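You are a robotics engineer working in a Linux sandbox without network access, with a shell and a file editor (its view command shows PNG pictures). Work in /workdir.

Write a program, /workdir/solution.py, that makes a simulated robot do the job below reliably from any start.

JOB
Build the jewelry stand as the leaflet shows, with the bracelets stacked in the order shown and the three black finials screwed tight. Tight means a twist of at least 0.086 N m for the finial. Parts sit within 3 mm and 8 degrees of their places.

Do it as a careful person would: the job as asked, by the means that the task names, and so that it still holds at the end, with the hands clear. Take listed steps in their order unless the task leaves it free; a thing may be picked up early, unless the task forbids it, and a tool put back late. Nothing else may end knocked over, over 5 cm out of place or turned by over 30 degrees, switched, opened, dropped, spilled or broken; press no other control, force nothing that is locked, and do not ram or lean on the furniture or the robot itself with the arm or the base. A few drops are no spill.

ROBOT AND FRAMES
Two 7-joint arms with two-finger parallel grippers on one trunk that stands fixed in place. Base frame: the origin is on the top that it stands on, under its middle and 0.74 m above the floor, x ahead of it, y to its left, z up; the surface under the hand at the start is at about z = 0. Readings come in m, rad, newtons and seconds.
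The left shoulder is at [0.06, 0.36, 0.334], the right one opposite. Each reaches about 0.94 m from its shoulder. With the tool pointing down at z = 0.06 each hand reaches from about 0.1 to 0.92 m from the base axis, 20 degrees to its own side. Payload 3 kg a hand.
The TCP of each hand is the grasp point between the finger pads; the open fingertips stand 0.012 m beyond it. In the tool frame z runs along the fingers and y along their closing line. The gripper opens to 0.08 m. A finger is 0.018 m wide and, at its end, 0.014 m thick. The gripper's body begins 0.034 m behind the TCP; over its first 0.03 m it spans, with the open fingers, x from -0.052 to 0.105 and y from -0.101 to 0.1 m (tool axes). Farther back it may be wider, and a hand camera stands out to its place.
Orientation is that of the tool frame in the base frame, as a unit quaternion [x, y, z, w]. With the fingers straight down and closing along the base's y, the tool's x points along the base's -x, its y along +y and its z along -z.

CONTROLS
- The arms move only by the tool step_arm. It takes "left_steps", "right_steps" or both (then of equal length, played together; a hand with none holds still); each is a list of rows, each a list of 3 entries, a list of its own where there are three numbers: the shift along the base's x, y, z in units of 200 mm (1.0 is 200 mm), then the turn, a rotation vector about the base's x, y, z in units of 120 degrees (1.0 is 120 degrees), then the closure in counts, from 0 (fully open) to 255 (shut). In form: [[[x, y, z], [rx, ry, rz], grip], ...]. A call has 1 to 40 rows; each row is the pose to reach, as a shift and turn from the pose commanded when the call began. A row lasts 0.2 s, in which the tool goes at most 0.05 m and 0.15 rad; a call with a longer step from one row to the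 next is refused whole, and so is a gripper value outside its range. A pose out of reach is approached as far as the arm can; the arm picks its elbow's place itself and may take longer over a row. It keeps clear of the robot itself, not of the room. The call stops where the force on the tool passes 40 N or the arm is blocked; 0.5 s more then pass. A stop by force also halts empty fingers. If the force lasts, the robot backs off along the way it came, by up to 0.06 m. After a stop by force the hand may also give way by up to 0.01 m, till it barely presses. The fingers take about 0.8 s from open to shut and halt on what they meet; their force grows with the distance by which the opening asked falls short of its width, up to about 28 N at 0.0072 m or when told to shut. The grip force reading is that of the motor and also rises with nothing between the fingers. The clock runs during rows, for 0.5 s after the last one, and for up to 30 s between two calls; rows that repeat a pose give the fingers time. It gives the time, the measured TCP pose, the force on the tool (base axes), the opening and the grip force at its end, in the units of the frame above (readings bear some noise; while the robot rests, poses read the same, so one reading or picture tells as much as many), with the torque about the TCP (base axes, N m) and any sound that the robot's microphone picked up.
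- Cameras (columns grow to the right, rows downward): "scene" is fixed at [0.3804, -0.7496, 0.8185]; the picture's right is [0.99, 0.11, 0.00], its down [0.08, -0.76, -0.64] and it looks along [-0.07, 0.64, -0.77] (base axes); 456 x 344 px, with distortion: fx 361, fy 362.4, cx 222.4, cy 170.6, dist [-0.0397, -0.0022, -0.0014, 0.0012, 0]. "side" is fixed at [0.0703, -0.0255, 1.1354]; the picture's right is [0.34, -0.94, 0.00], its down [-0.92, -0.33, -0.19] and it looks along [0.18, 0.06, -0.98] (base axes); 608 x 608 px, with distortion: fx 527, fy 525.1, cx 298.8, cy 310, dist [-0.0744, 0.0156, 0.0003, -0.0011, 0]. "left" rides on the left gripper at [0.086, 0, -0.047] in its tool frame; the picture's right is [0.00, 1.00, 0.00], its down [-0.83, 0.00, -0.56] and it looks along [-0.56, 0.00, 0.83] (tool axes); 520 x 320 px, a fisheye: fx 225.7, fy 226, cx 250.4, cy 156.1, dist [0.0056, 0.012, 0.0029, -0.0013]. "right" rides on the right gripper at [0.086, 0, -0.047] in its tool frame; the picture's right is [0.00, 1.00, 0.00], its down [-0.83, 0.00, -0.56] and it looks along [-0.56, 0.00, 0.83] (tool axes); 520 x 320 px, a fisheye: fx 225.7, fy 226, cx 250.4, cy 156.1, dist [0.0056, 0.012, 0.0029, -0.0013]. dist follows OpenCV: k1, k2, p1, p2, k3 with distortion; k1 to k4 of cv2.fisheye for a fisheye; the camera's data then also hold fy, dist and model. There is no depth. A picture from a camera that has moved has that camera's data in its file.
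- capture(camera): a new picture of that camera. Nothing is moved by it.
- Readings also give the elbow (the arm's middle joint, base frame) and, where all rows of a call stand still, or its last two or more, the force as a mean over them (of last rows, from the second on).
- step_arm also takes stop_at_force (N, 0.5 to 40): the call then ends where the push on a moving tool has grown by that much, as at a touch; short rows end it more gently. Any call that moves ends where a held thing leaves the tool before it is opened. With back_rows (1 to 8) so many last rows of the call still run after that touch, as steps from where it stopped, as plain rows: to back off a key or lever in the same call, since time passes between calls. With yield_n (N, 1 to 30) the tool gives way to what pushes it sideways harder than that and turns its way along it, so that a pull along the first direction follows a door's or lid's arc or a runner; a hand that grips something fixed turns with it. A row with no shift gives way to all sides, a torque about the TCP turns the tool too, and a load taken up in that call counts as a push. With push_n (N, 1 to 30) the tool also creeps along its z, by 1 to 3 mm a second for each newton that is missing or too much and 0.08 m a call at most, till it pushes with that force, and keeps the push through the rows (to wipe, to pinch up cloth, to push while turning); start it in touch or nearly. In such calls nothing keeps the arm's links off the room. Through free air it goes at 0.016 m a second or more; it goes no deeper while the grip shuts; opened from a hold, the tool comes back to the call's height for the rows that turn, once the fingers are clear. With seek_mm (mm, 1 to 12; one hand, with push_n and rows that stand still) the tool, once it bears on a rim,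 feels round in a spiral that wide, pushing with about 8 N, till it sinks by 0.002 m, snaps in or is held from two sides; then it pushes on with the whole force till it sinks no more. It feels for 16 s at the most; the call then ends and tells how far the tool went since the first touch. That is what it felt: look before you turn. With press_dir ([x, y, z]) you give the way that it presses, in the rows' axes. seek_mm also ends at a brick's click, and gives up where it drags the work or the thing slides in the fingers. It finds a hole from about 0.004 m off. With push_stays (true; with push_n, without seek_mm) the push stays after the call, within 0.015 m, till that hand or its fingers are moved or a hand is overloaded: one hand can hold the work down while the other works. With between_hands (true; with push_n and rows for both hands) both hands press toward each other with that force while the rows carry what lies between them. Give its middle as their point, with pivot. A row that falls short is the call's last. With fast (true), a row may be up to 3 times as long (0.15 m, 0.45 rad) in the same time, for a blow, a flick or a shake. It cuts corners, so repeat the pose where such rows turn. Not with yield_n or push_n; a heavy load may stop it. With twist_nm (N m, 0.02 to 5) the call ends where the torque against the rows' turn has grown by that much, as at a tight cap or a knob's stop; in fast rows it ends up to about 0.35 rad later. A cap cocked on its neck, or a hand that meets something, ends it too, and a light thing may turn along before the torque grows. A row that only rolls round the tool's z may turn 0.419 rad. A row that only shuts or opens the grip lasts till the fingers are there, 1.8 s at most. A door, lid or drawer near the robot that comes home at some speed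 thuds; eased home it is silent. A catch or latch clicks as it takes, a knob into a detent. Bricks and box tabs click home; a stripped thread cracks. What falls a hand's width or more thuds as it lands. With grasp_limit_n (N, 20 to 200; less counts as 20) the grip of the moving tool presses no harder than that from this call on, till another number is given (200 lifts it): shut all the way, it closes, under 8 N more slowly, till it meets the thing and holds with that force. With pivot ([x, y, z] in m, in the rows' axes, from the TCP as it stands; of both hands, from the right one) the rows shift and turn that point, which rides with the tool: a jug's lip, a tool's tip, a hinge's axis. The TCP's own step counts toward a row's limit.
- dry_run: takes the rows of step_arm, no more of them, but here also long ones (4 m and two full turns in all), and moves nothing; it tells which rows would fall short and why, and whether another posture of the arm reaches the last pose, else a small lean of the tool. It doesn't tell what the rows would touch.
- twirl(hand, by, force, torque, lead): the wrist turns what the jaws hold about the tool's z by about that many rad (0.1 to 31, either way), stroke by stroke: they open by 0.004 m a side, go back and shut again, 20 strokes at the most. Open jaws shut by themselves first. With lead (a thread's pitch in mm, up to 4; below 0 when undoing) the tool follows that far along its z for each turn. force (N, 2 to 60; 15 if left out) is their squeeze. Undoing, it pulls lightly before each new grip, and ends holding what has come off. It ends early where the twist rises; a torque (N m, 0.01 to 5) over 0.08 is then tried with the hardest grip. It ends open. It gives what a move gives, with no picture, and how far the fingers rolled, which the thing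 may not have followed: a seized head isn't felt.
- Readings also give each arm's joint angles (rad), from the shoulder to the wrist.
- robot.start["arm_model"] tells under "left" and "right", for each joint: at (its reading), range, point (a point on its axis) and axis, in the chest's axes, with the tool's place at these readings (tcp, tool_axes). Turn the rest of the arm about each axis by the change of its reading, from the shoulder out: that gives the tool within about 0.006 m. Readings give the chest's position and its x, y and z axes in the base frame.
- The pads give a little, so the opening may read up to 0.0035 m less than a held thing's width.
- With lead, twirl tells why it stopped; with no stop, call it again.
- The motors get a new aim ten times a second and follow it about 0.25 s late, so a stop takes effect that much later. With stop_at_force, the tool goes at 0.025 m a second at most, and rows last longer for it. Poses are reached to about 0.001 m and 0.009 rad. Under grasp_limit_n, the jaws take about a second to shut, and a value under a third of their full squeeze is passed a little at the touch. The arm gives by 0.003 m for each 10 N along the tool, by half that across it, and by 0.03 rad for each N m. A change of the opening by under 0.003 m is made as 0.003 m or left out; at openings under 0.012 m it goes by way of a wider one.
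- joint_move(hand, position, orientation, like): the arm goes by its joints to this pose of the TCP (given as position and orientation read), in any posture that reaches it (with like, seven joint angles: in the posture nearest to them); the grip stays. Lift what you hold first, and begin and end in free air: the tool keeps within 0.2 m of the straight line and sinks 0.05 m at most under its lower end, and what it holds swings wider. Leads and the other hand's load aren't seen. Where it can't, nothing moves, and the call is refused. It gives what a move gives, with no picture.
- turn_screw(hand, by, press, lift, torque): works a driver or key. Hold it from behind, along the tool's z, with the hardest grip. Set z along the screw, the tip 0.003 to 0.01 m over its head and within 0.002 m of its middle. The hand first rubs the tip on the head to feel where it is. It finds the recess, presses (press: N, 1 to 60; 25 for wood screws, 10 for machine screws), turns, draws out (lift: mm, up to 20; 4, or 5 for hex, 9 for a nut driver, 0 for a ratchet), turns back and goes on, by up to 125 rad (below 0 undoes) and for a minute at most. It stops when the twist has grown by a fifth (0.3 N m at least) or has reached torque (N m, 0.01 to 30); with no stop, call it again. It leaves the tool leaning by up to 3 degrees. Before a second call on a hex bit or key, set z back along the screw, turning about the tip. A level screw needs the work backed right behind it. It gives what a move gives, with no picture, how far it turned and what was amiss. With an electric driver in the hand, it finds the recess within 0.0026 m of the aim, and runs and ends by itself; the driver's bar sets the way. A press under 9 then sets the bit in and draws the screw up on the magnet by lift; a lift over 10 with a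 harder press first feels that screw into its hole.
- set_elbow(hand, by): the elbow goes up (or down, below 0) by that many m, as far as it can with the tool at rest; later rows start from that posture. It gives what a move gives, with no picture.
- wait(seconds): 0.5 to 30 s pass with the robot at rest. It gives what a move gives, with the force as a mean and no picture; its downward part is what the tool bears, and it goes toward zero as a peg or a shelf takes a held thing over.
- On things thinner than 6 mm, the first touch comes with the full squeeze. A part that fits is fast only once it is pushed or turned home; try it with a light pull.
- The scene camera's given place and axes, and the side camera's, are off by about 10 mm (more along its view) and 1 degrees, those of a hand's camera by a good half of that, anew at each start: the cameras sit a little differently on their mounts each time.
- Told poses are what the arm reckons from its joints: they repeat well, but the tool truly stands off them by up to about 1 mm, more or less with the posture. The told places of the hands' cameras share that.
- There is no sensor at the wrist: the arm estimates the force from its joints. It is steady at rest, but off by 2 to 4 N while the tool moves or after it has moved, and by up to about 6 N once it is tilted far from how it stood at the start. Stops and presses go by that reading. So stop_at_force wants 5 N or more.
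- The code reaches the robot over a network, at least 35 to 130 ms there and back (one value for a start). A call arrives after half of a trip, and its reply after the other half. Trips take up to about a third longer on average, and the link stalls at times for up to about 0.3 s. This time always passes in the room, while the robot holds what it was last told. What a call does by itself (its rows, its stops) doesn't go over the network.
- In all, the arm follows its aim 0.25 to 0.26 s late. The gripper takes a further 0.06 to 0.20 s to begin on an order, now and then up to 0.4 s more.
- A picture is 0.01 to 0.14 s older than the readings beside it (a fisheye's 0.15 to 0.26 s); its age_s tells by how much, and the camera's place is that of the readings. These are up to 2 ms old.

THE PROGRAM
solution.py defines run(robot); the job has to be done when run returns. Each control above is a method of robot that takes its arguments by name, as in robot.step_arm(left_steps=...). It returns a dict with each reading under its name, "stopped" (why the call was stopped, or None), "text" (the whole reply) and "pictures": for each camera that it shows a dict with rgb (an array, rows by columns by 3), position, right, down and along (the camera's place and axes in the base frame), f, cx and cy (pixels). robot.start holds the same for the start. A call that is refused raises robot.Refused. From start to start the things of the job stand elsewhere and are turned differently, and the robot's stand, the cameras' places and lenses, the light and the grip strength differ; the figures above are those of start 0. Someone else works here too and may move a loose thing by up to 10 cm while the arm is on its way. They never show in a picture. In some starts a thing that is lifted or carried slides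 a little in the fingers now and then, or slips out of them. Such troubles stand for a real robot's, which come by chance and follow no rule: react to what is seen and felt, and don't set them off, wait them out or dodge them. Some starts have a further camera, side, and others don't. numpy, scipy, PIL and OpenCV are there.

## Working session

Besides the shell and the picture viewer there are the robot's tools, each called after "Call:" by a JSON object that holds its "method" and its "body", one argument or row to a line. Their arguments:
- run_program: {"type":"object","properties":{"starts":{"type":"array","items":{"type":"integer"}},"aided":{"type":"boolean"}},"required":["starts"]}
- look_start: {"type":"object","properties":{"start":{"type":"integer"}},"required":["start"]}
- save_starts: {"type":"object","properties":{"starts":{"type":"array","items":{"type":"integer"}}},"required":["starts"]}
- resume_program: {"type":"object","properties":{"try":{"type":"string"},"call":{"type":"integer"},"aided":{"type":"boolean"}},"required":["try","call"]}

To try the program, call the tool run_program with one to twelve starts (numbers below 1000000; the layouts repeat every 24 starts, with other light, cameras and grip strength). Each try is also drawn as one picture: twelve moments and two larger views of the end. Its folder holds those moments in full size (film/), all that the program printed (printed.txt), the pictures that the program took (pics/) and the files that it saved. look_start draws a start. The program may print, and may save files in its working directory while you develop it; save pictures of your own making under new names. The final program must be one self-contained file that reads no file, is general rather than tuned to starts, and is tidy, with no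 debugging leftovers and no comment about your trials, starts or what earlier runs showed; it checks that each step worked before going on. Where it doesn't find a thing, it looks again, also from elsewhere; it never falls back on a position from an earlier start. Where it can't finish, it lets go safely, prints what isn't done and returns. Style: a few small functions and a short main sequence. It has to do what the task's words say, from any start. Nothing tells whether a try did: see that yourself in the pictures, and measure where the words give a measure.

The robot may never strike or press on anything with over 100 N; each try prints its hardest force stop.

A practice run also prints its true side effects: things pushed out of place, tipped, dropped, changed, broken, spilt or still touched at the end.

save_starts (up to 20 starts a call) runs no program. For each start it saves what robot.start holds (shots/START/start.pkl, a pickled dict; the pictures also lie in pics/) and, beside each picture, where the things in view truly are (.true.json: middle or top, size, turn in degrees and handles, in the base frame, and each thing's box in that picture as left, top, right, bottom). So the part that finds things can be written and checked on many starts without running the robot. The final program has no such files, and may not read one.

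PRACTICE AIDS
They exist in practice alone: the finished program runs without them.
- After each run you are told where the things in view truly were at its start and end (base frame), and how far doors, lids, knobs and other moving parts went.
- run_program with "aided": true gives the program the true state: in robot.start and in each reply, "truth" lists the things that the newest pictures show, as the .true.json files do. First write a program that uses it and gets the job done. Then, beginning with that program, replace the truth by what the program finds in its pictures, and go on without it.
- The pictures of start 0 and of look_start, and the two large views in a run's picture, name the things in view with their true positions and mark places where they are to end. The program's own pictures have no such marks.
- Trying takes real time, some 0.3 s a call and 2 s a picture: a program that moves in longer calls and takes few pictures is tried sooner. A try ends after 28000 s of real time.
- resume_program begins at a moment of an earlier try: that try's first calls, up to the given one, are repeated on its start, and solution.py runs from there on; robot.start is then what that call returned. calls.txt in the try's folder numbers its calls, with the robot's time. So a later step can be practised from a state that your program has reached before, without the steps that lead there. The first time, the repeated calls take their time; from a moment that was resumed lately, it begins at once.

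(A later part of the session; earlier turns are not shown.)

View /workdir/v/a.png

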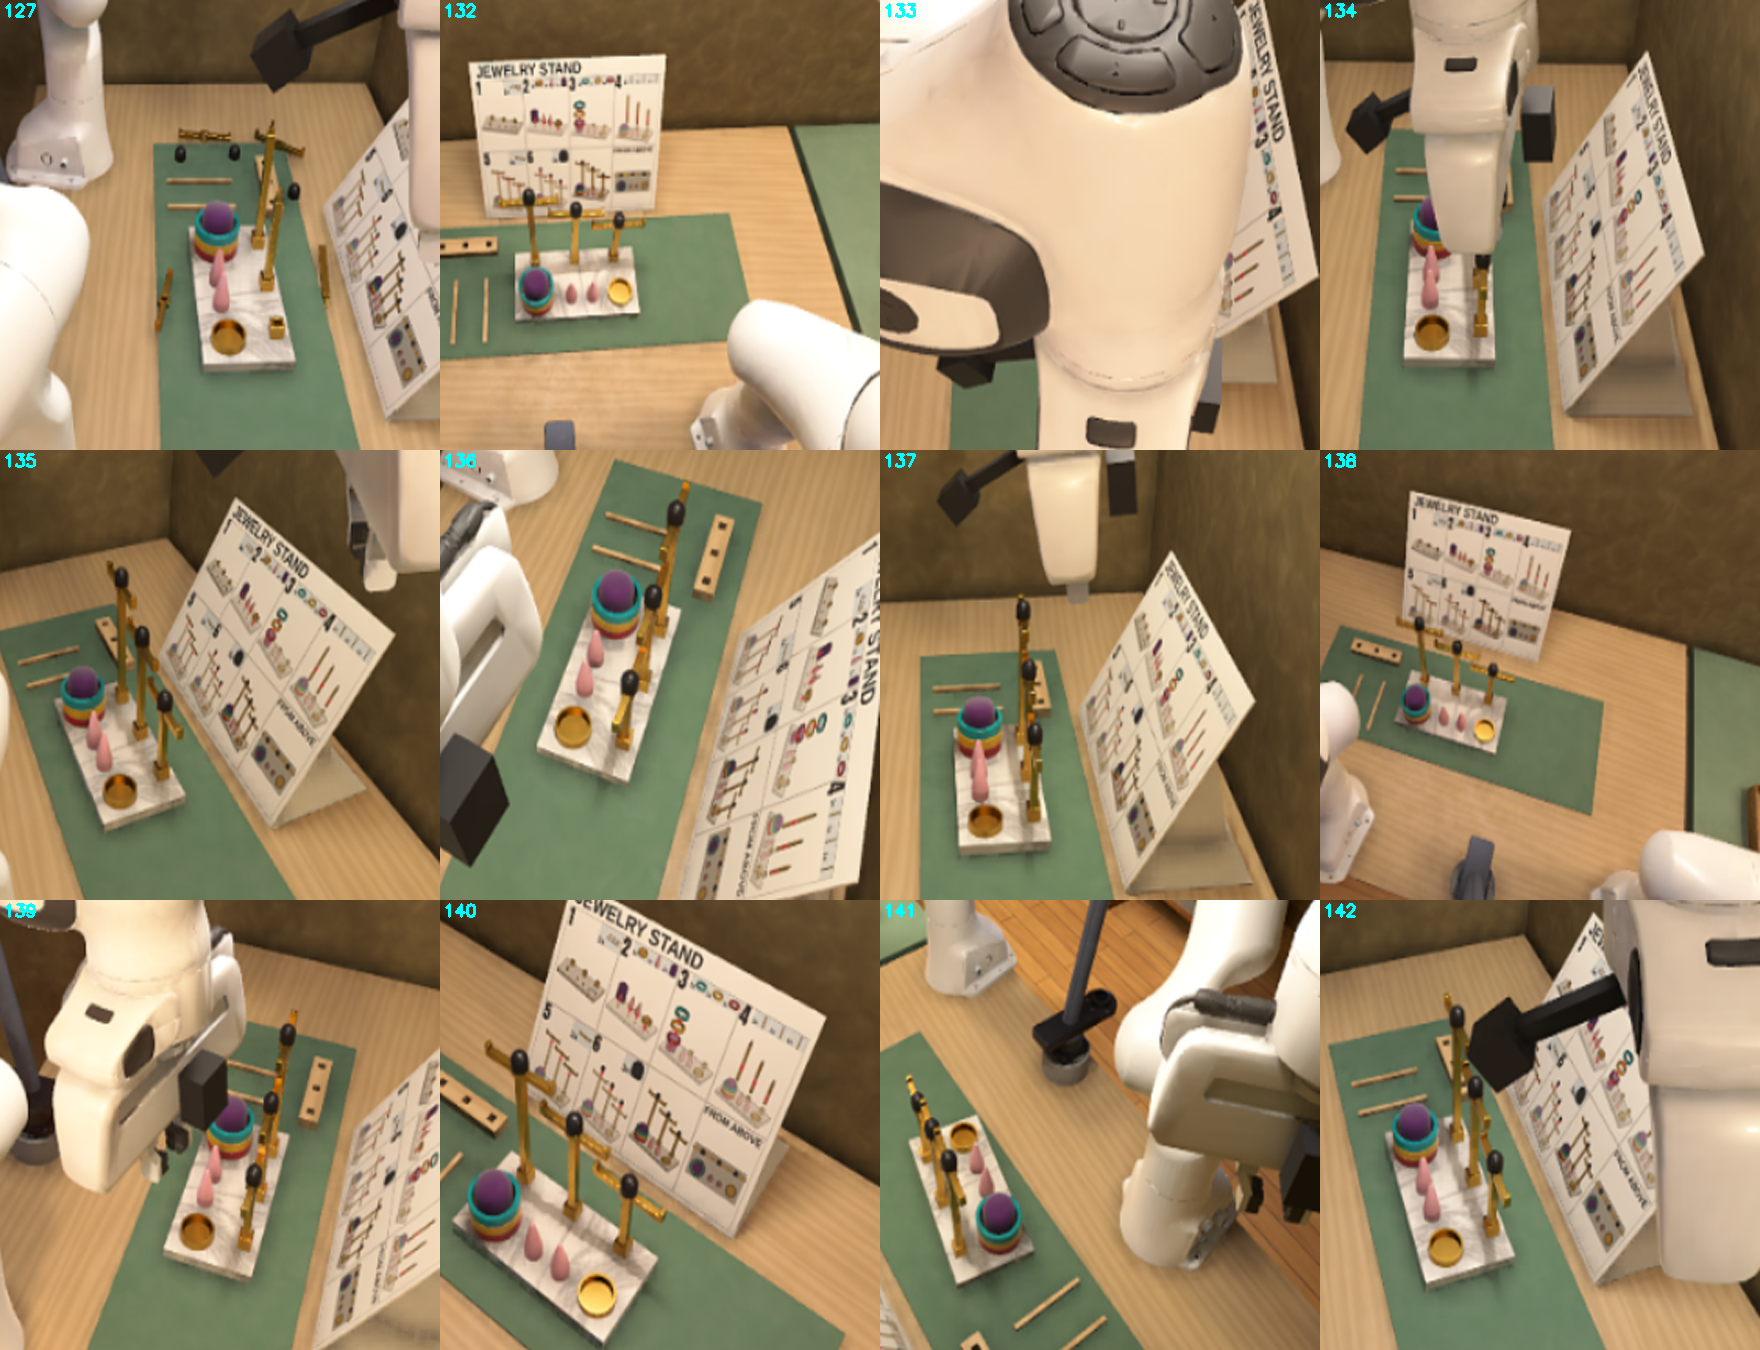

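```bash
cd /workdir; wc -l src/*; cat src/82_work.py; cat src/9*.py; cat t38.py; cat e13.py
```

```text
    96 src/00_head.py
   150 src/10_shapes.py
    49 src/15_kinds.py
   197 src/20_vision.py
    77 src/30_kin.py
    99 src/40_arm.py
   199 src/50_room.py
   392 src/60_bench.py
   386 src/70_handling.py
    36 src/80_fit.py
   460 src/82_work.py
    32 src/90_main.py
  2173 total
# ------------------------------------------------------------------ the moves

TIGHT = 0.086  # N m
CENTRED = 1.8 * MM  # how far off the column's middle a bracelet is left alone while it lies on top
STILL_CENTRED = 2.3 * MM  # and at the end, when a push on it would drag the others along
THREAD = 6 * 2 * np.pi  # the turn that takes a finial down its stud
UNITS = np.array([MM] * 3 + [DEG] * 3)  # DEV


def fit_hold(arm, views):
    """Fit how the held part sits in the fingers, in which it may have slid or swung. Tells whether that shows."""
    def fitted(start, swing, handicap):
        body = Body(kind.shape, start @ arm.gripped)
        refine(body, views, [3, 2, 3, *swing], (), (7, 5, 3), axes=np.eye(4))
        fit = refine(body, views, [1.5, 1.5, 1.5, *swing], (), (3, 2, 1.5), axes=np.eye(4))
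        return fit - handicap, body.pose if handicap else arm.gripped, body.pose

    kind = arm.load.kind
    if kind.small:
        return True
    index, old = views[0].index, arm.gripped  # DEV
    views = [View(arm, view.picture, np.eye(4), view.opening) for view in views]
    narrowed = max(0, arm.span - arm.opening) / MM  # a cone that slides down lets the fingers come together
    fits = [fitted(shift(-slid * MM * arm.tool[2, :3]), [0.3, 0.7, 0.3], 0.06 * bool(slid))
            for slid in np.arange(0, kind.grip / 6 + 1 + 3 * narrowed, 3)]
    widest = 90 if kind.topple and fits[0][0] < 0.5 else 18
    fits += [fitted(turn(swung * DEG * Y), [3 if kind.width > 50 else 0.3, 3, 0.3], 0.2)
             for swung in range(-widest, widest + 1, 6)]
    fit, arm.gripped, arm.hold = max(fits, key=lambda f: f[0])
    arm.load.pose = arm.tool @ arm.hold
    print("  hold v%d fit %.2f alt %.2f w %.1f" % (index, fits[0][0], max(f[0] for f in fits[1:]), arm.opening / MM), step_between(old, arm.hold) / UNITS, "SLID" * int(fit > fits[0][0]))  # DEV
    return fit > 0.42 - 0.1 * arm.load.moves


def hover_over(bench, arm, part, posture, opening):
    """Go to a posture over a loose thing, and make sure that a part has not been moved meanwhile."""
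    arm.grip(opening)
    Room(bench, arm).travel(posture)
    sure = evidence(Body(part.shape, part.pose), [arm.look()], [1, 1] + [0.1] * 4, (2, 2, 1.5), bench.besides(part))
    print("  hover v%d sure %.2f" % (len(LOG) - 1, sure), "pitch %.0f" % (np.arcsin(arm.tool[2, 0]) / DEG))  # DEV
    if sure < 0.04 and part in bench.loose:
        raise Trouble(f"the {part.kind.name} has moved")


def lift(arm, hover):
    """Draw a gripped part back to where the hand hovered. If it catches, raise it a little first."""
    for _ in range(3):
        if not arm.slide(hover, 6 * MM, stop_at_force=9)["stopped"] or arm.is_at(hover):
            return
        print("  !! lift stopped", place(hover - arm.tool) / MM, arm.force)  # DEV
        arm.slide(shift(min(0.01, (hover - arm.tool)[2, 3]) * Z) @ arm.tool, 3 * MM, stop_at_force=15)
    caught, arm.load = arm.load, None
    raise Trouble(f"the {caught.kind.name} is caught on something")


def take(bench, arm, part, grasp, posture, direct):
    """Pick a loose part up, and see whether it is held so that it can go straight to its seat."""
    hover_over(bench, arm, part, posture, grasp.opening)
    touched = arm.slide(grasp.tool, 4 * MM, stop_at_force=12)["stopped"]
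    if norm(place(arm.tool) - place(grasp.tool)) > (3 if touched or direct else 7) * MM:
        raise Trouble(f"the fingers met something on their way down to the {part.kind.name}")
    arm.grip(0)
    print("  gripped", step_between(grasp.tool, arm.tool) / UNITS, arm.force, arm.opening, direct)  # DEV
    widest = grasp.opening - 2 * MM
    if part.rolled:  # a bar that the pinch tips over is held too weakly
        widest = np.ptp(pinched(inv(grasp.hold), BAR.skin)) + 3 * MM
    if norm(arm.force / [10, 10, 16]) > 1 or not 0.45 * part.kind.width * MM < arm.opening < widest:
        raise Trouble(f"the fingers missed the {part.kind.name}")
    hold = grasp.hold if arm.opening < (part.kind.width + 2) * MM else inv(grasp.tool) @ part.pose
    strayed = step_between(np.eye(4), inv(arm.tool) @ grasp.tool) * [1, 0, 1, 0, 1, 0]  # the pads undo the rest
    arm.load, arm.span, arm.well_held = part, arm.opening, direct and arm.opening > 0.7 * part.kind.width * MM
    arm.gripped = arm.hold = nudged(np.eye(4), strayed) @ hold
    lift(arm, grasp.hover)
    arm.well_held &= fit_hold(arm, [arm.look()])


def let_go(arm):
    """Open the fingers if they are shut, and go back to where the hand last hovered."""
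    arm.load = None
    if arm.closure == 255:
        arm.grip(min(WIDE, arm.opening + 0.011))
    arm.slide(arm.hover, 8 * MM)


def set_down(bench, arm, seat):
    """Put the held part down on a free spot, from where it can be taken better."""
    part, room = arm.load, Room(bench, arm)
    pose, posture = plan_rest(room, part.kind, arm.hold, seat)
    tool = pose @ inv(arm.hold)
    room.travel(posture)
    fit_hold(arm, [arm.look()])
    arm.slide(shift(-MM * Z) @ tool, 2 * MM, stop_at_force=7)
    print("  set down", part.middle / MM, "lean %.0f" % (lean(part.pose) / DEG), (arm.tool - tool)[2, 3] / MM)  # DEV
    if (arm.tool - tool)[2, 3] > (6 + 10 * bench.whim) * MM:
        raise Trouble(f"something lies where the {part.kind.name} was to be put down")
    let_go(arm)
    part.moves += 1
    if lean(part.pose) < part.kind.steady:
        part.pose = bench.upright(part)
    if part.moves > 2:
        raise Trouble(f"the {part.kind.name} has been put down again and again")


def drag(arm, part, shove):
    """Bear on a part with a fingertip and draw it along."""
    steps = np.outer(np.linspace(-0.2, 1, 40).clip(0), np.r_[shove.push, 0, 0, 0])
    if not arm.steps(steps, push_n=8, press_dir=[0, 0, -1])["stopped"]:
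        part.pose = shove.pose
    print("  dragged", shove.push / MM, place(arm.tool - shove.tool) / MM, arm.force)  # DEV
    arm.slide(shift(8 * MM * Z) @ arm.tool, 4 * MM, stop_at_force=15)
    arm.slide(shift(2 * MM * Z) @ shove.tool, 8 * MM, stop_at_force=9)


def push(bench, arm, body, shove, posture):
    """Push a loose thing with a fingertip."""
    make_way(bench, arm)
    hover_over(bench, arm, body, posture, shove.opening)
    force = 14 if body in bench.leaflets else 8
    clear = not arm.slide(shove.tool, 4 * MM, stop_at_force=9)["stopped"]
    if shove.drags:
        drag(arm, body, shove)
    elif clear:
        if not arm.slide(shift(shove.push) @ shove.tool, 4 * MM, stop_at_force=force)["stopped"]:
            body.pose = shove.pose
        print("  pushed", body in bench.leaflets, shove.push / MM, place(arm.tool - shove.tool) / MM, arm.force)  # DEV
        if shove.push[2] < MM:
            arm.slide(shove.tool, 8 * MM, stop_at_force=9)
    let_go(arm)


def make_room(bench, part):
    """Where no hand can grip a part, ease the leaflet away from it or else push the part itself."""
    for body, planner in ((bench.leaflets[0], plan_easing), (part, plan_shove)):
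        plans = {arm: planner(Room(bench, arm, parked=True), part) for arm in bench.arms}
        arm = min(plans, key=lambda arm: plans[arm][0] + 0.1 * stretch(arm, part.middle))
        if plans[arm][1]:
            return push(bench, arm, body, *plans[arm][1])
    bench.forget(part)
    raise Trouble(f"the {part.kind.name} cannot be gripped where it lies")


def lower(arm, goal, pace):
    """Bring the held part in line with a pose, and then down to it or till it touches."""
    step = step_between(arm.load.pose, goal)
    if norm(step[3:]) > 0.8 * DEG:
        step = step_between(arm.tool, goal @ inv(arm.hold))
    else:
        step[3:] = 0
    lined_up = int(max(norm(step[:2]) / 0.005, norm(step[3:]) / 0.04)) + 1
    down = min(40 - lined_up, int(abs(step[2]) / pace) + 1)
    steps = [step * [1, 1, 0, 1, 1, 1] * k / lined_up for k in range(1, lined_up)]
    return arm.steps(steps + [step * [1, 1, (k + 1) / down, 1, 1, 1] for k in range(down)], stop_at_force=7)


def seat_offset(bench, seat, views):
    """How well the views show a seat's carrier, and how far off its reckoned place they have the seat."""
    carrier = Body(seat.carrier.shape, seat.carrier.pose)
    doubt = [2, 2, 1, *LEVEL[1:], 0.2] if carrier.shape is BASE else [2, 2, *LEVEL, 1]
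    fit = refine(carrier, views, doubt, (), (6, 4, 3, 2, 1.5), bench.besides(seat.carrier))
    offset = place(carrier.pose @ inv(seat.carrier.pose) @ seat.home - seat.home)
    print("  carrier fit %.2f" % fit, offset / MM, "v%d" % views[0].index)  # DEV
    return fit, (offset - (0.4 * offset).clip(-0.7 * MM, 0.7 * MM)) * (fit > 0.35)


def raise_sunken(arm):
    """Raise a part that has slid far down in the fingers, perhaps onto the base, and see how it hangs now."""
    arm.hover, arm.well_held = shift(0.04 * Z) @ arm.tool, False
    lift(arm, arm.hover)
    fit_hold(arm, [arm.look()])


def take_aim(bench, arm, seat):
    """Hover over a seat and view it from both sides of the held part. Gives the pose that the part must reach."""
    room, views = Room(bench, arm), []
    plan = plan_seat(room, seat.kind, arm.hold, seat)[1] or plan_seat(room, seat.kind, arm.hold, seat, MM)[1]
    if plan is None:
        return None
    room.travel(plan[1])
    for side in (1, -1):
        for aside, down in ((20, 10), (20, 0), (10, 0), (0, 0)):
            tool = shift(-down * MM * Z) @ arm.hover @ shift(side * aside * MM * Y)
            if room.gap(arm.linkage.followed(arm.joints, tool, 2)[-1]) > 6 * MM:
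                break
        arm.slide(tool, 0.01)
        views.append(arm.look())
        if arm.opening < arm.span - 4 * MM and not seat.kind.small:
            raise_sunken(arm)
            return None
    fit_hold(arm, views)
    fit, offset = seat_offset(bench, seat, views)
    if 0 < fit < 0.4 - 0.15 * bench.whim or norm(offset) > 7 * MM:
        raise Trouble(f"the seat of the {seat.kind.name} is not where it was")
    return shift(offset) @ plan[0]


def peck(arm, seat, goal):
    """Lower the held part to a pose or till it touches. Gives the height (mm) that is left."""
    kind = seat.kind
    lower(arm, shift((kind.snug - kind.thread + 6) * MM * Z) @ goal, 3 * MM)
    lower(arm, shift(-4 * MM * (not seat.short) * Z) @ goal, 1.2 * MM)
    print("  peck left %.1f" % ((arm.load.pose - goal)[2, 3] / MM), arm.force, step_between(goal, arm.load.pose) / UNITS)  # DEV
    return (arm.load.pose - goal)[2, 3] / MM


def put_in(bench, arm, seat):
    """Bring the held part into its seat, feeling round for it if need be. Tells whether that could be done."""
    def back_off(height):
        arm.slide(shift(height * MM * Z) @ arm.tool, 3 * MM)

    kind = seat.kind
    for ring in (1.2, 2.2):
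        goal = take_aim(bench, arm, seat)
        if goal is None:
            return False
        lower(arm, shift((kind.entry + 10 - seat.short) * MM * Z) @ goal, 3 * MM)
        entered = kind.snug / 2 + 1.5
        if kind.thread:  # a finial that has caught must not be lifted again, so first feel where the stud ends
            entered = peck(arm, seat, shift(6 * MM * arm.tool[:3, 1]) @ goal) - 2
            back_off(6)
        for aside in [0 * X] + [turn(angle * Z)[:3, 0] for angle in np.arange(0, 6, 1.5 / ring)]:
            left = peck(arm, seat, shift(ring * MM * aside) @ goal)
            if left < entered:
                arm.hover = shift((arm.hover - arm.tool)[2, 3] * Z) @ arm.tool
                return True
            back_off(6 + max(0, kind.snug - kind.thread - left))
            if left > kind.entry + 8:
                break
        arm.slide(arm.hover, 5 * MM)
    return False


def run_down(arm, start, stroke, wide):
    """Run a finial down its stud in strokes: back with the fingers open, and forth with them shut."""
    angles = np.r_[np.linspace(0, stroke, int(stroke / (0.14 if abs(start[2, 0]) > 0.1 else 0.38)) + 2), stroke]
    to_and_fro, openings = [spin(angle) for angle in np.r_[angles, stroke - angles]], np.repeat([wide, 0], len(angles))
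    left, astray = int(THREAD / stroke), True
    while left:
        arm.grip(wide)
        if astray:
            arm.slide(start)
        count = min(left, 40 // len(to_and_fro))
        left, astray = left - count, arm.steps(to_and_fro * count, list(openings) * count)["stopped"]
        if arm.opening < wide / 2 and not astray:
            raise Trouble("the finial is not on its stud")


def bears_twist(arm, middle, wide):
    """Turn a finial on a little. Tells whether it stopped the hand with well over the twist that makes it tight."""
    arm.grip(wide)
    for angle in (0.35, 0.25):
        arm.slide(nudged(middle, spin(angle)))
    arm.grip(0)
    stopped = arm.steps([spin(-0.05 * (k + 1)) for k in range(11)], twist_nm=3 * TIGHT)["stopped"]
    print("%.2f%s" % (0.25 - turn_between(middle, arm.tool)[2], "*" * ("torque" in str(stopped))), end=" ")  # DEV
    return "torque" in str(stopped)


def screw_tight(bench, arm, finial):
    """Screw a finial down, with the fingers keeping off the next bar. Tells whether it bore the twist twice running."""
    arm.load, finial.fallen, wide = None, True, (finial.kind.width + 7) * MM
    middle = downward(heading(arm.tool) + np.pi, np.arcsin(arm.tool[2, 0]) * (abs(arm.tool[2, 0]) > 0.1))
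    middle[:3, 3] = place(finial.pose) + (finial.kind.grip * MM - DEEPER) * Z
    stroke = widest_stroke(Room(bench, arm, finial), arm.joints, shift(DEEPER * Z) @ middle) or min(STROKES)
    run_down(arm, nudged(middle, spin(-stroke / 2)), stroke, wide)
    tight = any(bears_twist(arm, middle, wide) and bears_twist(arm, middle, wide) for _ in range(40))
    print("screw", stroke, "%.2f" % np.arcsin(middle[2, 0]))  # DEV
    arm.grip(wide)
    arm.slide(middle)
    return tight


def aligned(bench, view):
    """A view whose pose, which the arm reckons a little wrongly, is set right by where it shows the base."""
    base = Body(BASE, bench.base.pose)
    refine(base, [view], [2, 2, 2, 0.7, 0.7, 0.7], (), (6, 4, 3, 2, 1.5), bench.besides(bench.base))
    return View(view.arm, view.picture, bench.base.pose @ inv(base.pose) @ view.tool, view.opening)


def misfit(bench, part, views):
    """How far to the side of its place the views show a part, or None if they do not show it there."""
    def fitted(aside, widths):
        seen = Body(part.shape, shift(offset + aside) @ home)
        sure = evidence(seen, views, [3, 3, 0.7 + kind.thread, 1, 1, 5], widths, bench.besides(part))
        return sure, place(seen.pose - home) - offset

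    kind, home = part.kind, part.seat.home
    index = views[0].index  # DEV
    views = [aligned(bench, view) if kind.play else view for view in views]
    views[0].index = index  # DEV
    fit, offset = seat_offset(bench, part.seat, views)
    fits = [fitted(kind.play * MM * turn(angle * Z)[:3, 0], (3, 2, 1.5)) for angle in range(6) if kind.play]
    sure, off = max([fitted(0, (6, 4, 3, 2, 1.5)), *fits], key=lambda f: f[0])
    print("  seated v%d sure %.2f" % (views[0].index, sure), off / MM, tr(lambda t: norm(t["centre"] - part.middle) < 0.009))  # DEV
    proof = kind.proof / 4 if part in bench.fitted else kind.proof  # others may cover most of it by now
    return off * [1, 1, 0] if fit > 0.35 and sure > proof and norm(off) < 7 * MM else None


def check_seat(bench, arm, part):
    """See a part in its place, from where the hand is or else from where nothing hides it."""
    if misfit(bench, part, [arm.look()]) is None and misfit(bench, part, look_closely(bench, arm, part)) is None:
        raise Trouble(f"the {part.kind.name} does not sit in its place")


def reach_for(bench, part, options, opening):
    """Bring a hand down to the best of these (cost, tool) poses at a fitted part. Gives its arm."""
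    def price(option):
        room, tool = option
        cost, posture = approach(room, tool, shift(0.045 * Z) @ tool, opening)
        return cost, (room.arm, tool, posture)

    rooms = [Room(bench, arm, part, parked=True) for arm in bench.arms]
    plan = cheapest([(cost + stretch(room.arm, part.middle) + bench.whim * CHANCE.random(), (room, tool))
                     for room, (cost, tool) in product(rooms, options)], price)[1]
    if plan is None:
        raise Trouble(f"the fitted {part.kind.name} is out of reach")
    arm, tool, posture = plan
    make_way(bench, arm)
    arm.grip(opening)
    Room(bench, arm).travel(posture)
    if arm.slide(tool, 3 * MM, stop_at_force=9)["stopped"]:
        let_go(arm)
        raise Trouble(f"the fingers met something on their way down to the fitted {part.kind.name}")
    return arm


def centre(bench, bracelet, tolerance):
    """A bracelet has much play on the column; the fingertips push it to the middle."""
    def beside(angle, pitch):
        return (shift(place(home) + 0.011 * Z) @ turn(angle * Z) @ shift((bracelet.kind.width / 2 + 7) * MM * X)
                @ downward(np.pi * (pitch < 0), pitch) @ shift(-0.009 * np.sign(pitch), 0, -0.012))

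    home = bracelet.seat.home
    arm = min(bench.arms, key=lambda arm: stretch(arm, place(home)) + bench.whim * CHANCE.random())
    for _ in range(3):
        make_way(bench, arm)
        off = misfit(bench, bracelet, look_closely(bench, arm, bracelet))
        if off is None:
            break
        if norm(off) < tolerance:
            return
        options = [(4 * abs(aside) + abs(pitch), beside(np.arctan2(off[1], off[0]) + aside, pitch))
                   for aside, pitch in product(np.arange(-5, 6) * 0.2, PITCHES[1:6])]
        arm = reach_for(bench, bracelet, options, 0.014)
        start = arm.tool
        arm.slide(shift(7.5 * MM * unit(place(home - start) * [1, 1, 0])) @ start, 1.5 * MM, stop_at_force=7)
        arm.slide(start, 4 * MM)
        let_go(arm)
    raise Trouble(f"the {bracelet.kind.name} does not show in the middle of the column")


def square_up(bench, bar):
    """Screwing drags a bar round within its play; a pinch on one of its arms turns it back in line."""
    arm = reach_for(bench, bar, [(4 * abs(pitch), bar.pose @ shift(off, 0, 0.012) @ downward(yaw, pitch))
                                 for off, yaw, pitch in product((0.035, -0.035), (0, np.pi), PITCHES)], 0.034)
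    arm.grip(0)
    in_line = 7 * MM < arm.opening < 10.5 * MM
    print("  pinch", arm.opening, arm.force)  # DEV
    let_go(arm)
    if not in_line:
        raise Trouble("a bar does not come in line with the base")


def pick_out(bench, seat):
    """The arm and the part to go for next. What has fallen on the base comes first."""
    parts = [part for part in bench.loose if part.kind is seat.kind]
    if not parts:
        raise Trouble(f"no {seat.kind.name} is in sight")
    for some, cramped in product((list(filter(bench.on_base, parts)), parts), (False, True)):
        choice = choose(bench, some, seat, cramped)
        if choice:
            return choice[:2]
    return min(bench.arms, key=lambda arm: stretch(arm, parts[0].middle) + bench.whim * CHANCE.random()), parts[0]


def fetch(bench, seat):
    """Pick up a part for a seat and give the arm that holds it, or else bring one into a better position."""
    arm, part = pick_out(bench, seat)
    print(seat.kind.name, arm.name, part.middle / MM)  # DEV
    make_way(bench, arm)
    inspect(bench, arm, part)
    room = Room(bench, arm, part)
    plan = part.rolled and plan_tip(room, part)
    if plan:
        return push(bench, arm, part, *plan)
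    plan = plan_take(room, part, seat, False)[1] or plan_take(room, part, seat, True)[1]
    if plan:
        take(bench, arm, part, *plan)
    elif not choose(bench, [part], seat, True):
        make_room(bench, part)
    return arm if arm.load else None


def advance(bench, seat):
    """Bring a part to a seat, or into a better position for that. Tells whether the seat is filled."""
    kind = seat.kind
    arm = next((arm for arm in bench.arms if arm.load), None) or fetch(bench, seat)
    if arm is None:
        return False
    part = arm.load
    make_way(bench, arm)
    try:
        if not (arm.well_held and put_in(bench, arm, seat)):
            set_down(bench, arm, seat)
            return False
    except Trouble:
        if arm.load or norm((part.middle - place(seat.home))[:2]) > 5 * MM:
            raise
        part.pose = seat.pose  # it slipped right over its seat and may have dropped in
    tight = kind.thread and screw_tight(bench, arm, part)
    let_go(arm)
    part.pose, part.seat = seat.home, seat
    if not tight:
        check_seat(bench, arm, part)
    bench.loose.remove(part)
    bench.fitted.append(part)
    if kind.thread and not tight:
        print(f"Not done: the finial on the {seat.carrier.kind.name} did not come tight.")
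    if kind.play:
        with suppress(Trouble):  # it is checked again at the end
            persist(bench, centre, part, CENTRED)
    return True


def draw_back(bench):
    for arm in bench.arms:
        if arm.load:
            arm.slide(arm.hover, 4 * MM)
        else:
            let_go(arm)


def recover(bench):
    """Get the hands clear, and find the base and the loose parts anew."""
    draw_back(bench)
    views = look_around(bench)
    follow_base(bench, views)
    follow_leaflet(bench, views)
    take_stock(bench, views)


def fill(bench, seats):
    """Fill the seats of one step; one that gives trouble waits till the others have had their turn."""
    bench.whim, troubled = 0, False
    for _ in range(12 + 3 * len(seats)):
        try:
            if troubled:
                recover(bench)
            troubled = False
            if advance(bench, seats[0]):
                seats.pop(0)
        except Trouble as trouble:
            print(f"Trying again: {trouble}.")
            bench.whim, troubled = bench.whim + 0.7, True
            if not (isinstance(trouble, Slip) or any(arm.load for arm in bench.arms)):
                seats.append(seats.pop(0))
        if not seats:
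            return
    raise Trouble(f"the {seats[0].kind.name} could not be fitted")


# ------------------------------------------------------------------ the job

def build(bench):
    get_bearings(bench)
    for seats in instructions(bench):
        fill(bench, seats)
    for part in bench.fitted:
        if part.kind.play:
            attempt(bench, centre, part, STILL_CENTRED)
        elif part.shape is BAR:
            attempt(bench, square_up, part)


def stand_clear(bench):
    """Put down what is still held, and take both hands out of the way."""
    draw_back(bench)
    for arm in bench.arms:
        if arm.load:
            set_down(bench, arm, None)
    for arm in bench.arms:
        make_way(bench, arm)


def run(robot):
    bench = Bench(robot)
    try:
        build(bench)
    except Trouble as trouble:
        left = [name for name, kind in KINDS.items() if sum(part.kind is kind for part in bench.fitted) < kind.count]
        print(f"Not done: {trouble}. Still to be fitted: {', '.join(left) or 'nothing'}.")
    if bench.base:
        attempt(bench, stand_clear)
from fake import *
import builtins
UNITS=np.array([MM]*3+[DEG]*3)
LOGS=pickle.load(open('runs/047_start103/views.pkl','rb'))
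I=next(i for i,e in enumerate(LOGS) if e['tag']=='short post'); del LOGS
def lane(y,x=.508,yaw=-98,ease=.03,name='short post'):
    r,b=state('047_start103',I)
    p=next(p for p in b.loose if p.kind.name==name)
    p.pose=shift(x,y,.006)@turn(yaw*DEG*Z)@turn(np.pi/2*Y)@shift(-p.shape.middle)
    b.leaflets[0].pose=shift(ease,0,0)@b.leaflets[0].pose
    seat=Seat(p.kind,b.base,(*SOCKETS['short'],MARBLE_TOP))
    return r,b,p,seat
if __name__=='__main__':
    r,b,p,seat=lane(.045)
    print('leaflet',place(b.leaflets[0].pose)/MM,'mat',place(b.mat.pose)/MM,[q.kind.name for q in b.fitted][-3:])
    for unfit in (0,1):
      for y in (-.12,-.08,-.04,0,.045,.09,.13,.17):
        r,b,p,seat=lane(y); t=time.time()
        if unfit: b.fitted=[q for q in b.fitted if q.kind.turns!=4]
        out=[]
        for a in b.arms:
            c,pl=plan_take(Room(b,a,p,parked=True),p,seat,True)
            out.append('%s %.1f'%(a.name,c)+(' pitch %.0f yaw %.0f'%(np.arcsin(pl[0].tool[2,0])/DEG,heading(pl[0].tool)/DEG) if pl else ''))
        print(unfit,y,out,'%.0fs'%(time.time()-t),flush=True)
# make upside-down bars and view them at several spots
def true_bar(near):
    T=TRUTH[0] or []; T=T if isinstance(T,list) else T['things']
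    t=min([t for t in T if 'bar' in t['name']],key=lambda t:norm(t['centre']-near)); print('TRUE',t['centre'],t['yaw'],t['tilt']); return t
def sample(bench,arm,bar):
    views=look_closely(bench,arm,bar); t=true_bar(bar.middle); print('SAMPLE',views[0].index,t['tilt']); settle(bench,Part(bar.kind,bar.pose),views)
    c=[Body(BAR,shift(t['centre'])@turn(t['yaw']*DEG*Z)@turn(s*t['tilt']*DEG*X)@shift(-BAR.middle)) for s in(1,-1)]
    bar.pose=max(c,key=lambda body:refine(body,views,[2,2,2,8,8,4],(),(4,3,2),bench.besides(bar))).pose
    return t
def pick(bench,arm,bar):
    room=Room(bench,arm,bar); bar.moves=0
    plan=cheapest(grasps(room,bar,False),lambda g:(lambda c,q:(c,(g,q,False)))(*approach(room,g.tool,g.hover,g.opening)))[1]
    if not plan: raise Trouble('no grasp')
    take(bench,arm,bar,*plan)
def flip_plans(bench,arm,bar):
    room=Room(bench,arm,bar); M=bench.mat.pose
    def releases(hold):
        out=[]
        for pitch in np.arange(-120,121,5)*DEG:
            T=downward(0,pitch); P=T@hold; low=carried(P,BAR.skin)[:,2].min()
            if carried(T,hand_corners(.04))[:,2].min()>low+6*MM: out.append((lean(P),pitch,low))
        return sorted(out)[::-1]
    def price(o):
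        g,pitch,low=o
        c,q=approach(room,g.tool,g.hover,g.opening)
        if q is None: return RULED_OUT
        for x,y in ((-.04,.24),(-.02,.24),(-.07,.24)):
          for yaw in (np.pi/2,-np.pi/2,1.2,-1.2,1.9,-1.9):
            T=downward(yaw,pitch); mid=carried(T@g.hold,BAR.middle); T=shift(*(carried(M,np.array([x,y,0]))-mid)[:2],.009-low)@T
            if room.hand_gap(T,.05)>.004 and room.hand_gap(shift(.04*Z)@T,.05)>.008:
                p=room.posture_for(shift(.04*Z)@T,T)[1]
                if p is not None and room.gap(p)>.004: return 0,(g,q,T,p)
        return RULED_OUT
    G=[g for c,g in grasps(room,bar,False) if abs(g.tool[:3,1]@bar.pose[:3,0])<.1]
    return cheapest([(-l,(g,pitch,low)) for g in G for l,pitch,low in releases(g.hold)[:8:2]],price)
def flip(bench,arm,bar):
    c,pl=flip_plans(bench,arm,bar)
    if not pl: raise Trouble('no flip')
    g,q,T,p=pl; take(bench,arm,bar,g,q,False); Room(bench,arm).travel(p); arm.slide(T,2*MM,stop_at_force=7); print('DROP lean %.0f'%(lean(bar.pose)/DEG))
    arm.load=None; arm.grip(.03); arm.slide(shift(-.05*arm.tool[:3,2]+.02*Z)@arm.tool); arm.hover=arm.tool; bar.pose=bench.upright(bar)
OVER=shift(0,0,.01)@turn(np.pi*X)
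@wrap
def run(robot):
    bench=Bench(robot); get_bearings(bench); arm=bench.arms[0]; k=KINDS['bar']; TAG[0]='bar'; M=bench.mat.pose; make_way(bench,arm); n=0
    bar=min([p for p in bench.loose if p.kind is k],key=lambda p:norm(p.middle-carried(M,np.array([-.05,.24,0]))))
    for i in range(8):
      try:
        look_at(bench,arm,bar.middle,.25,0,0); t=true_bar(bar.middle); bar.pose=shift(t['centre'])@turn(t['yaw']*DEG*Z)@shift(-BAR.middle)
        t=sample(bench,arm,bar)
        if 60<t['tilt']<140:
            fake=Part(k,bar.pose@OVER); plan=plan_tip(Room(bench,arm,bar),fake)
            if plan: print('TIP BACK'); push(bench,arm,bar,*plan); continue
            raise SystemError('side')
        if t['tilt']<60: flip(bench,arm,bar); continue
        if t['tilt']>140:
            n+=1
            if n==4: break
            bench.whim=1.5; sample(bench,arm,bar); bench.whim=0
        pick(bench,arm,bar); print('HELD',len(LOG)-1,t['tilt'])
        bench.whim=2; bar.moves=0; set_down(bench,arm,None); bench.whim=0
      except Trouble as e: print('TROUBLE',e); let_go(arm); bench.whim+=.5
    if n:
        print('RECOVERY'); bench.whim=0; TAG[0]='post'
        fill(bench,[Seat(KINDS['short post'],bench.base,(*SOCKETS['short'],MARBLE_TOP))]); TAG[0]='bar'
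        bench.upset.add(k); bar.pose=bench.upright(bar); bar.moves=0
        global choose
        _choose=choose
        def choose(bench,parts,*a):
            mine=[p for p in parts if p.kind is not k or all(norm(p.middle-o)>.02 for o in others)]
            return _choose(bench,mine,*a)
        others=[p.middle for p in bench.loose if p.kind is k and p is not bar]
        fill(bench,[Seat(k,bench.fitted[0],(0,0,POST_LENGTHS['short']-19))])
```

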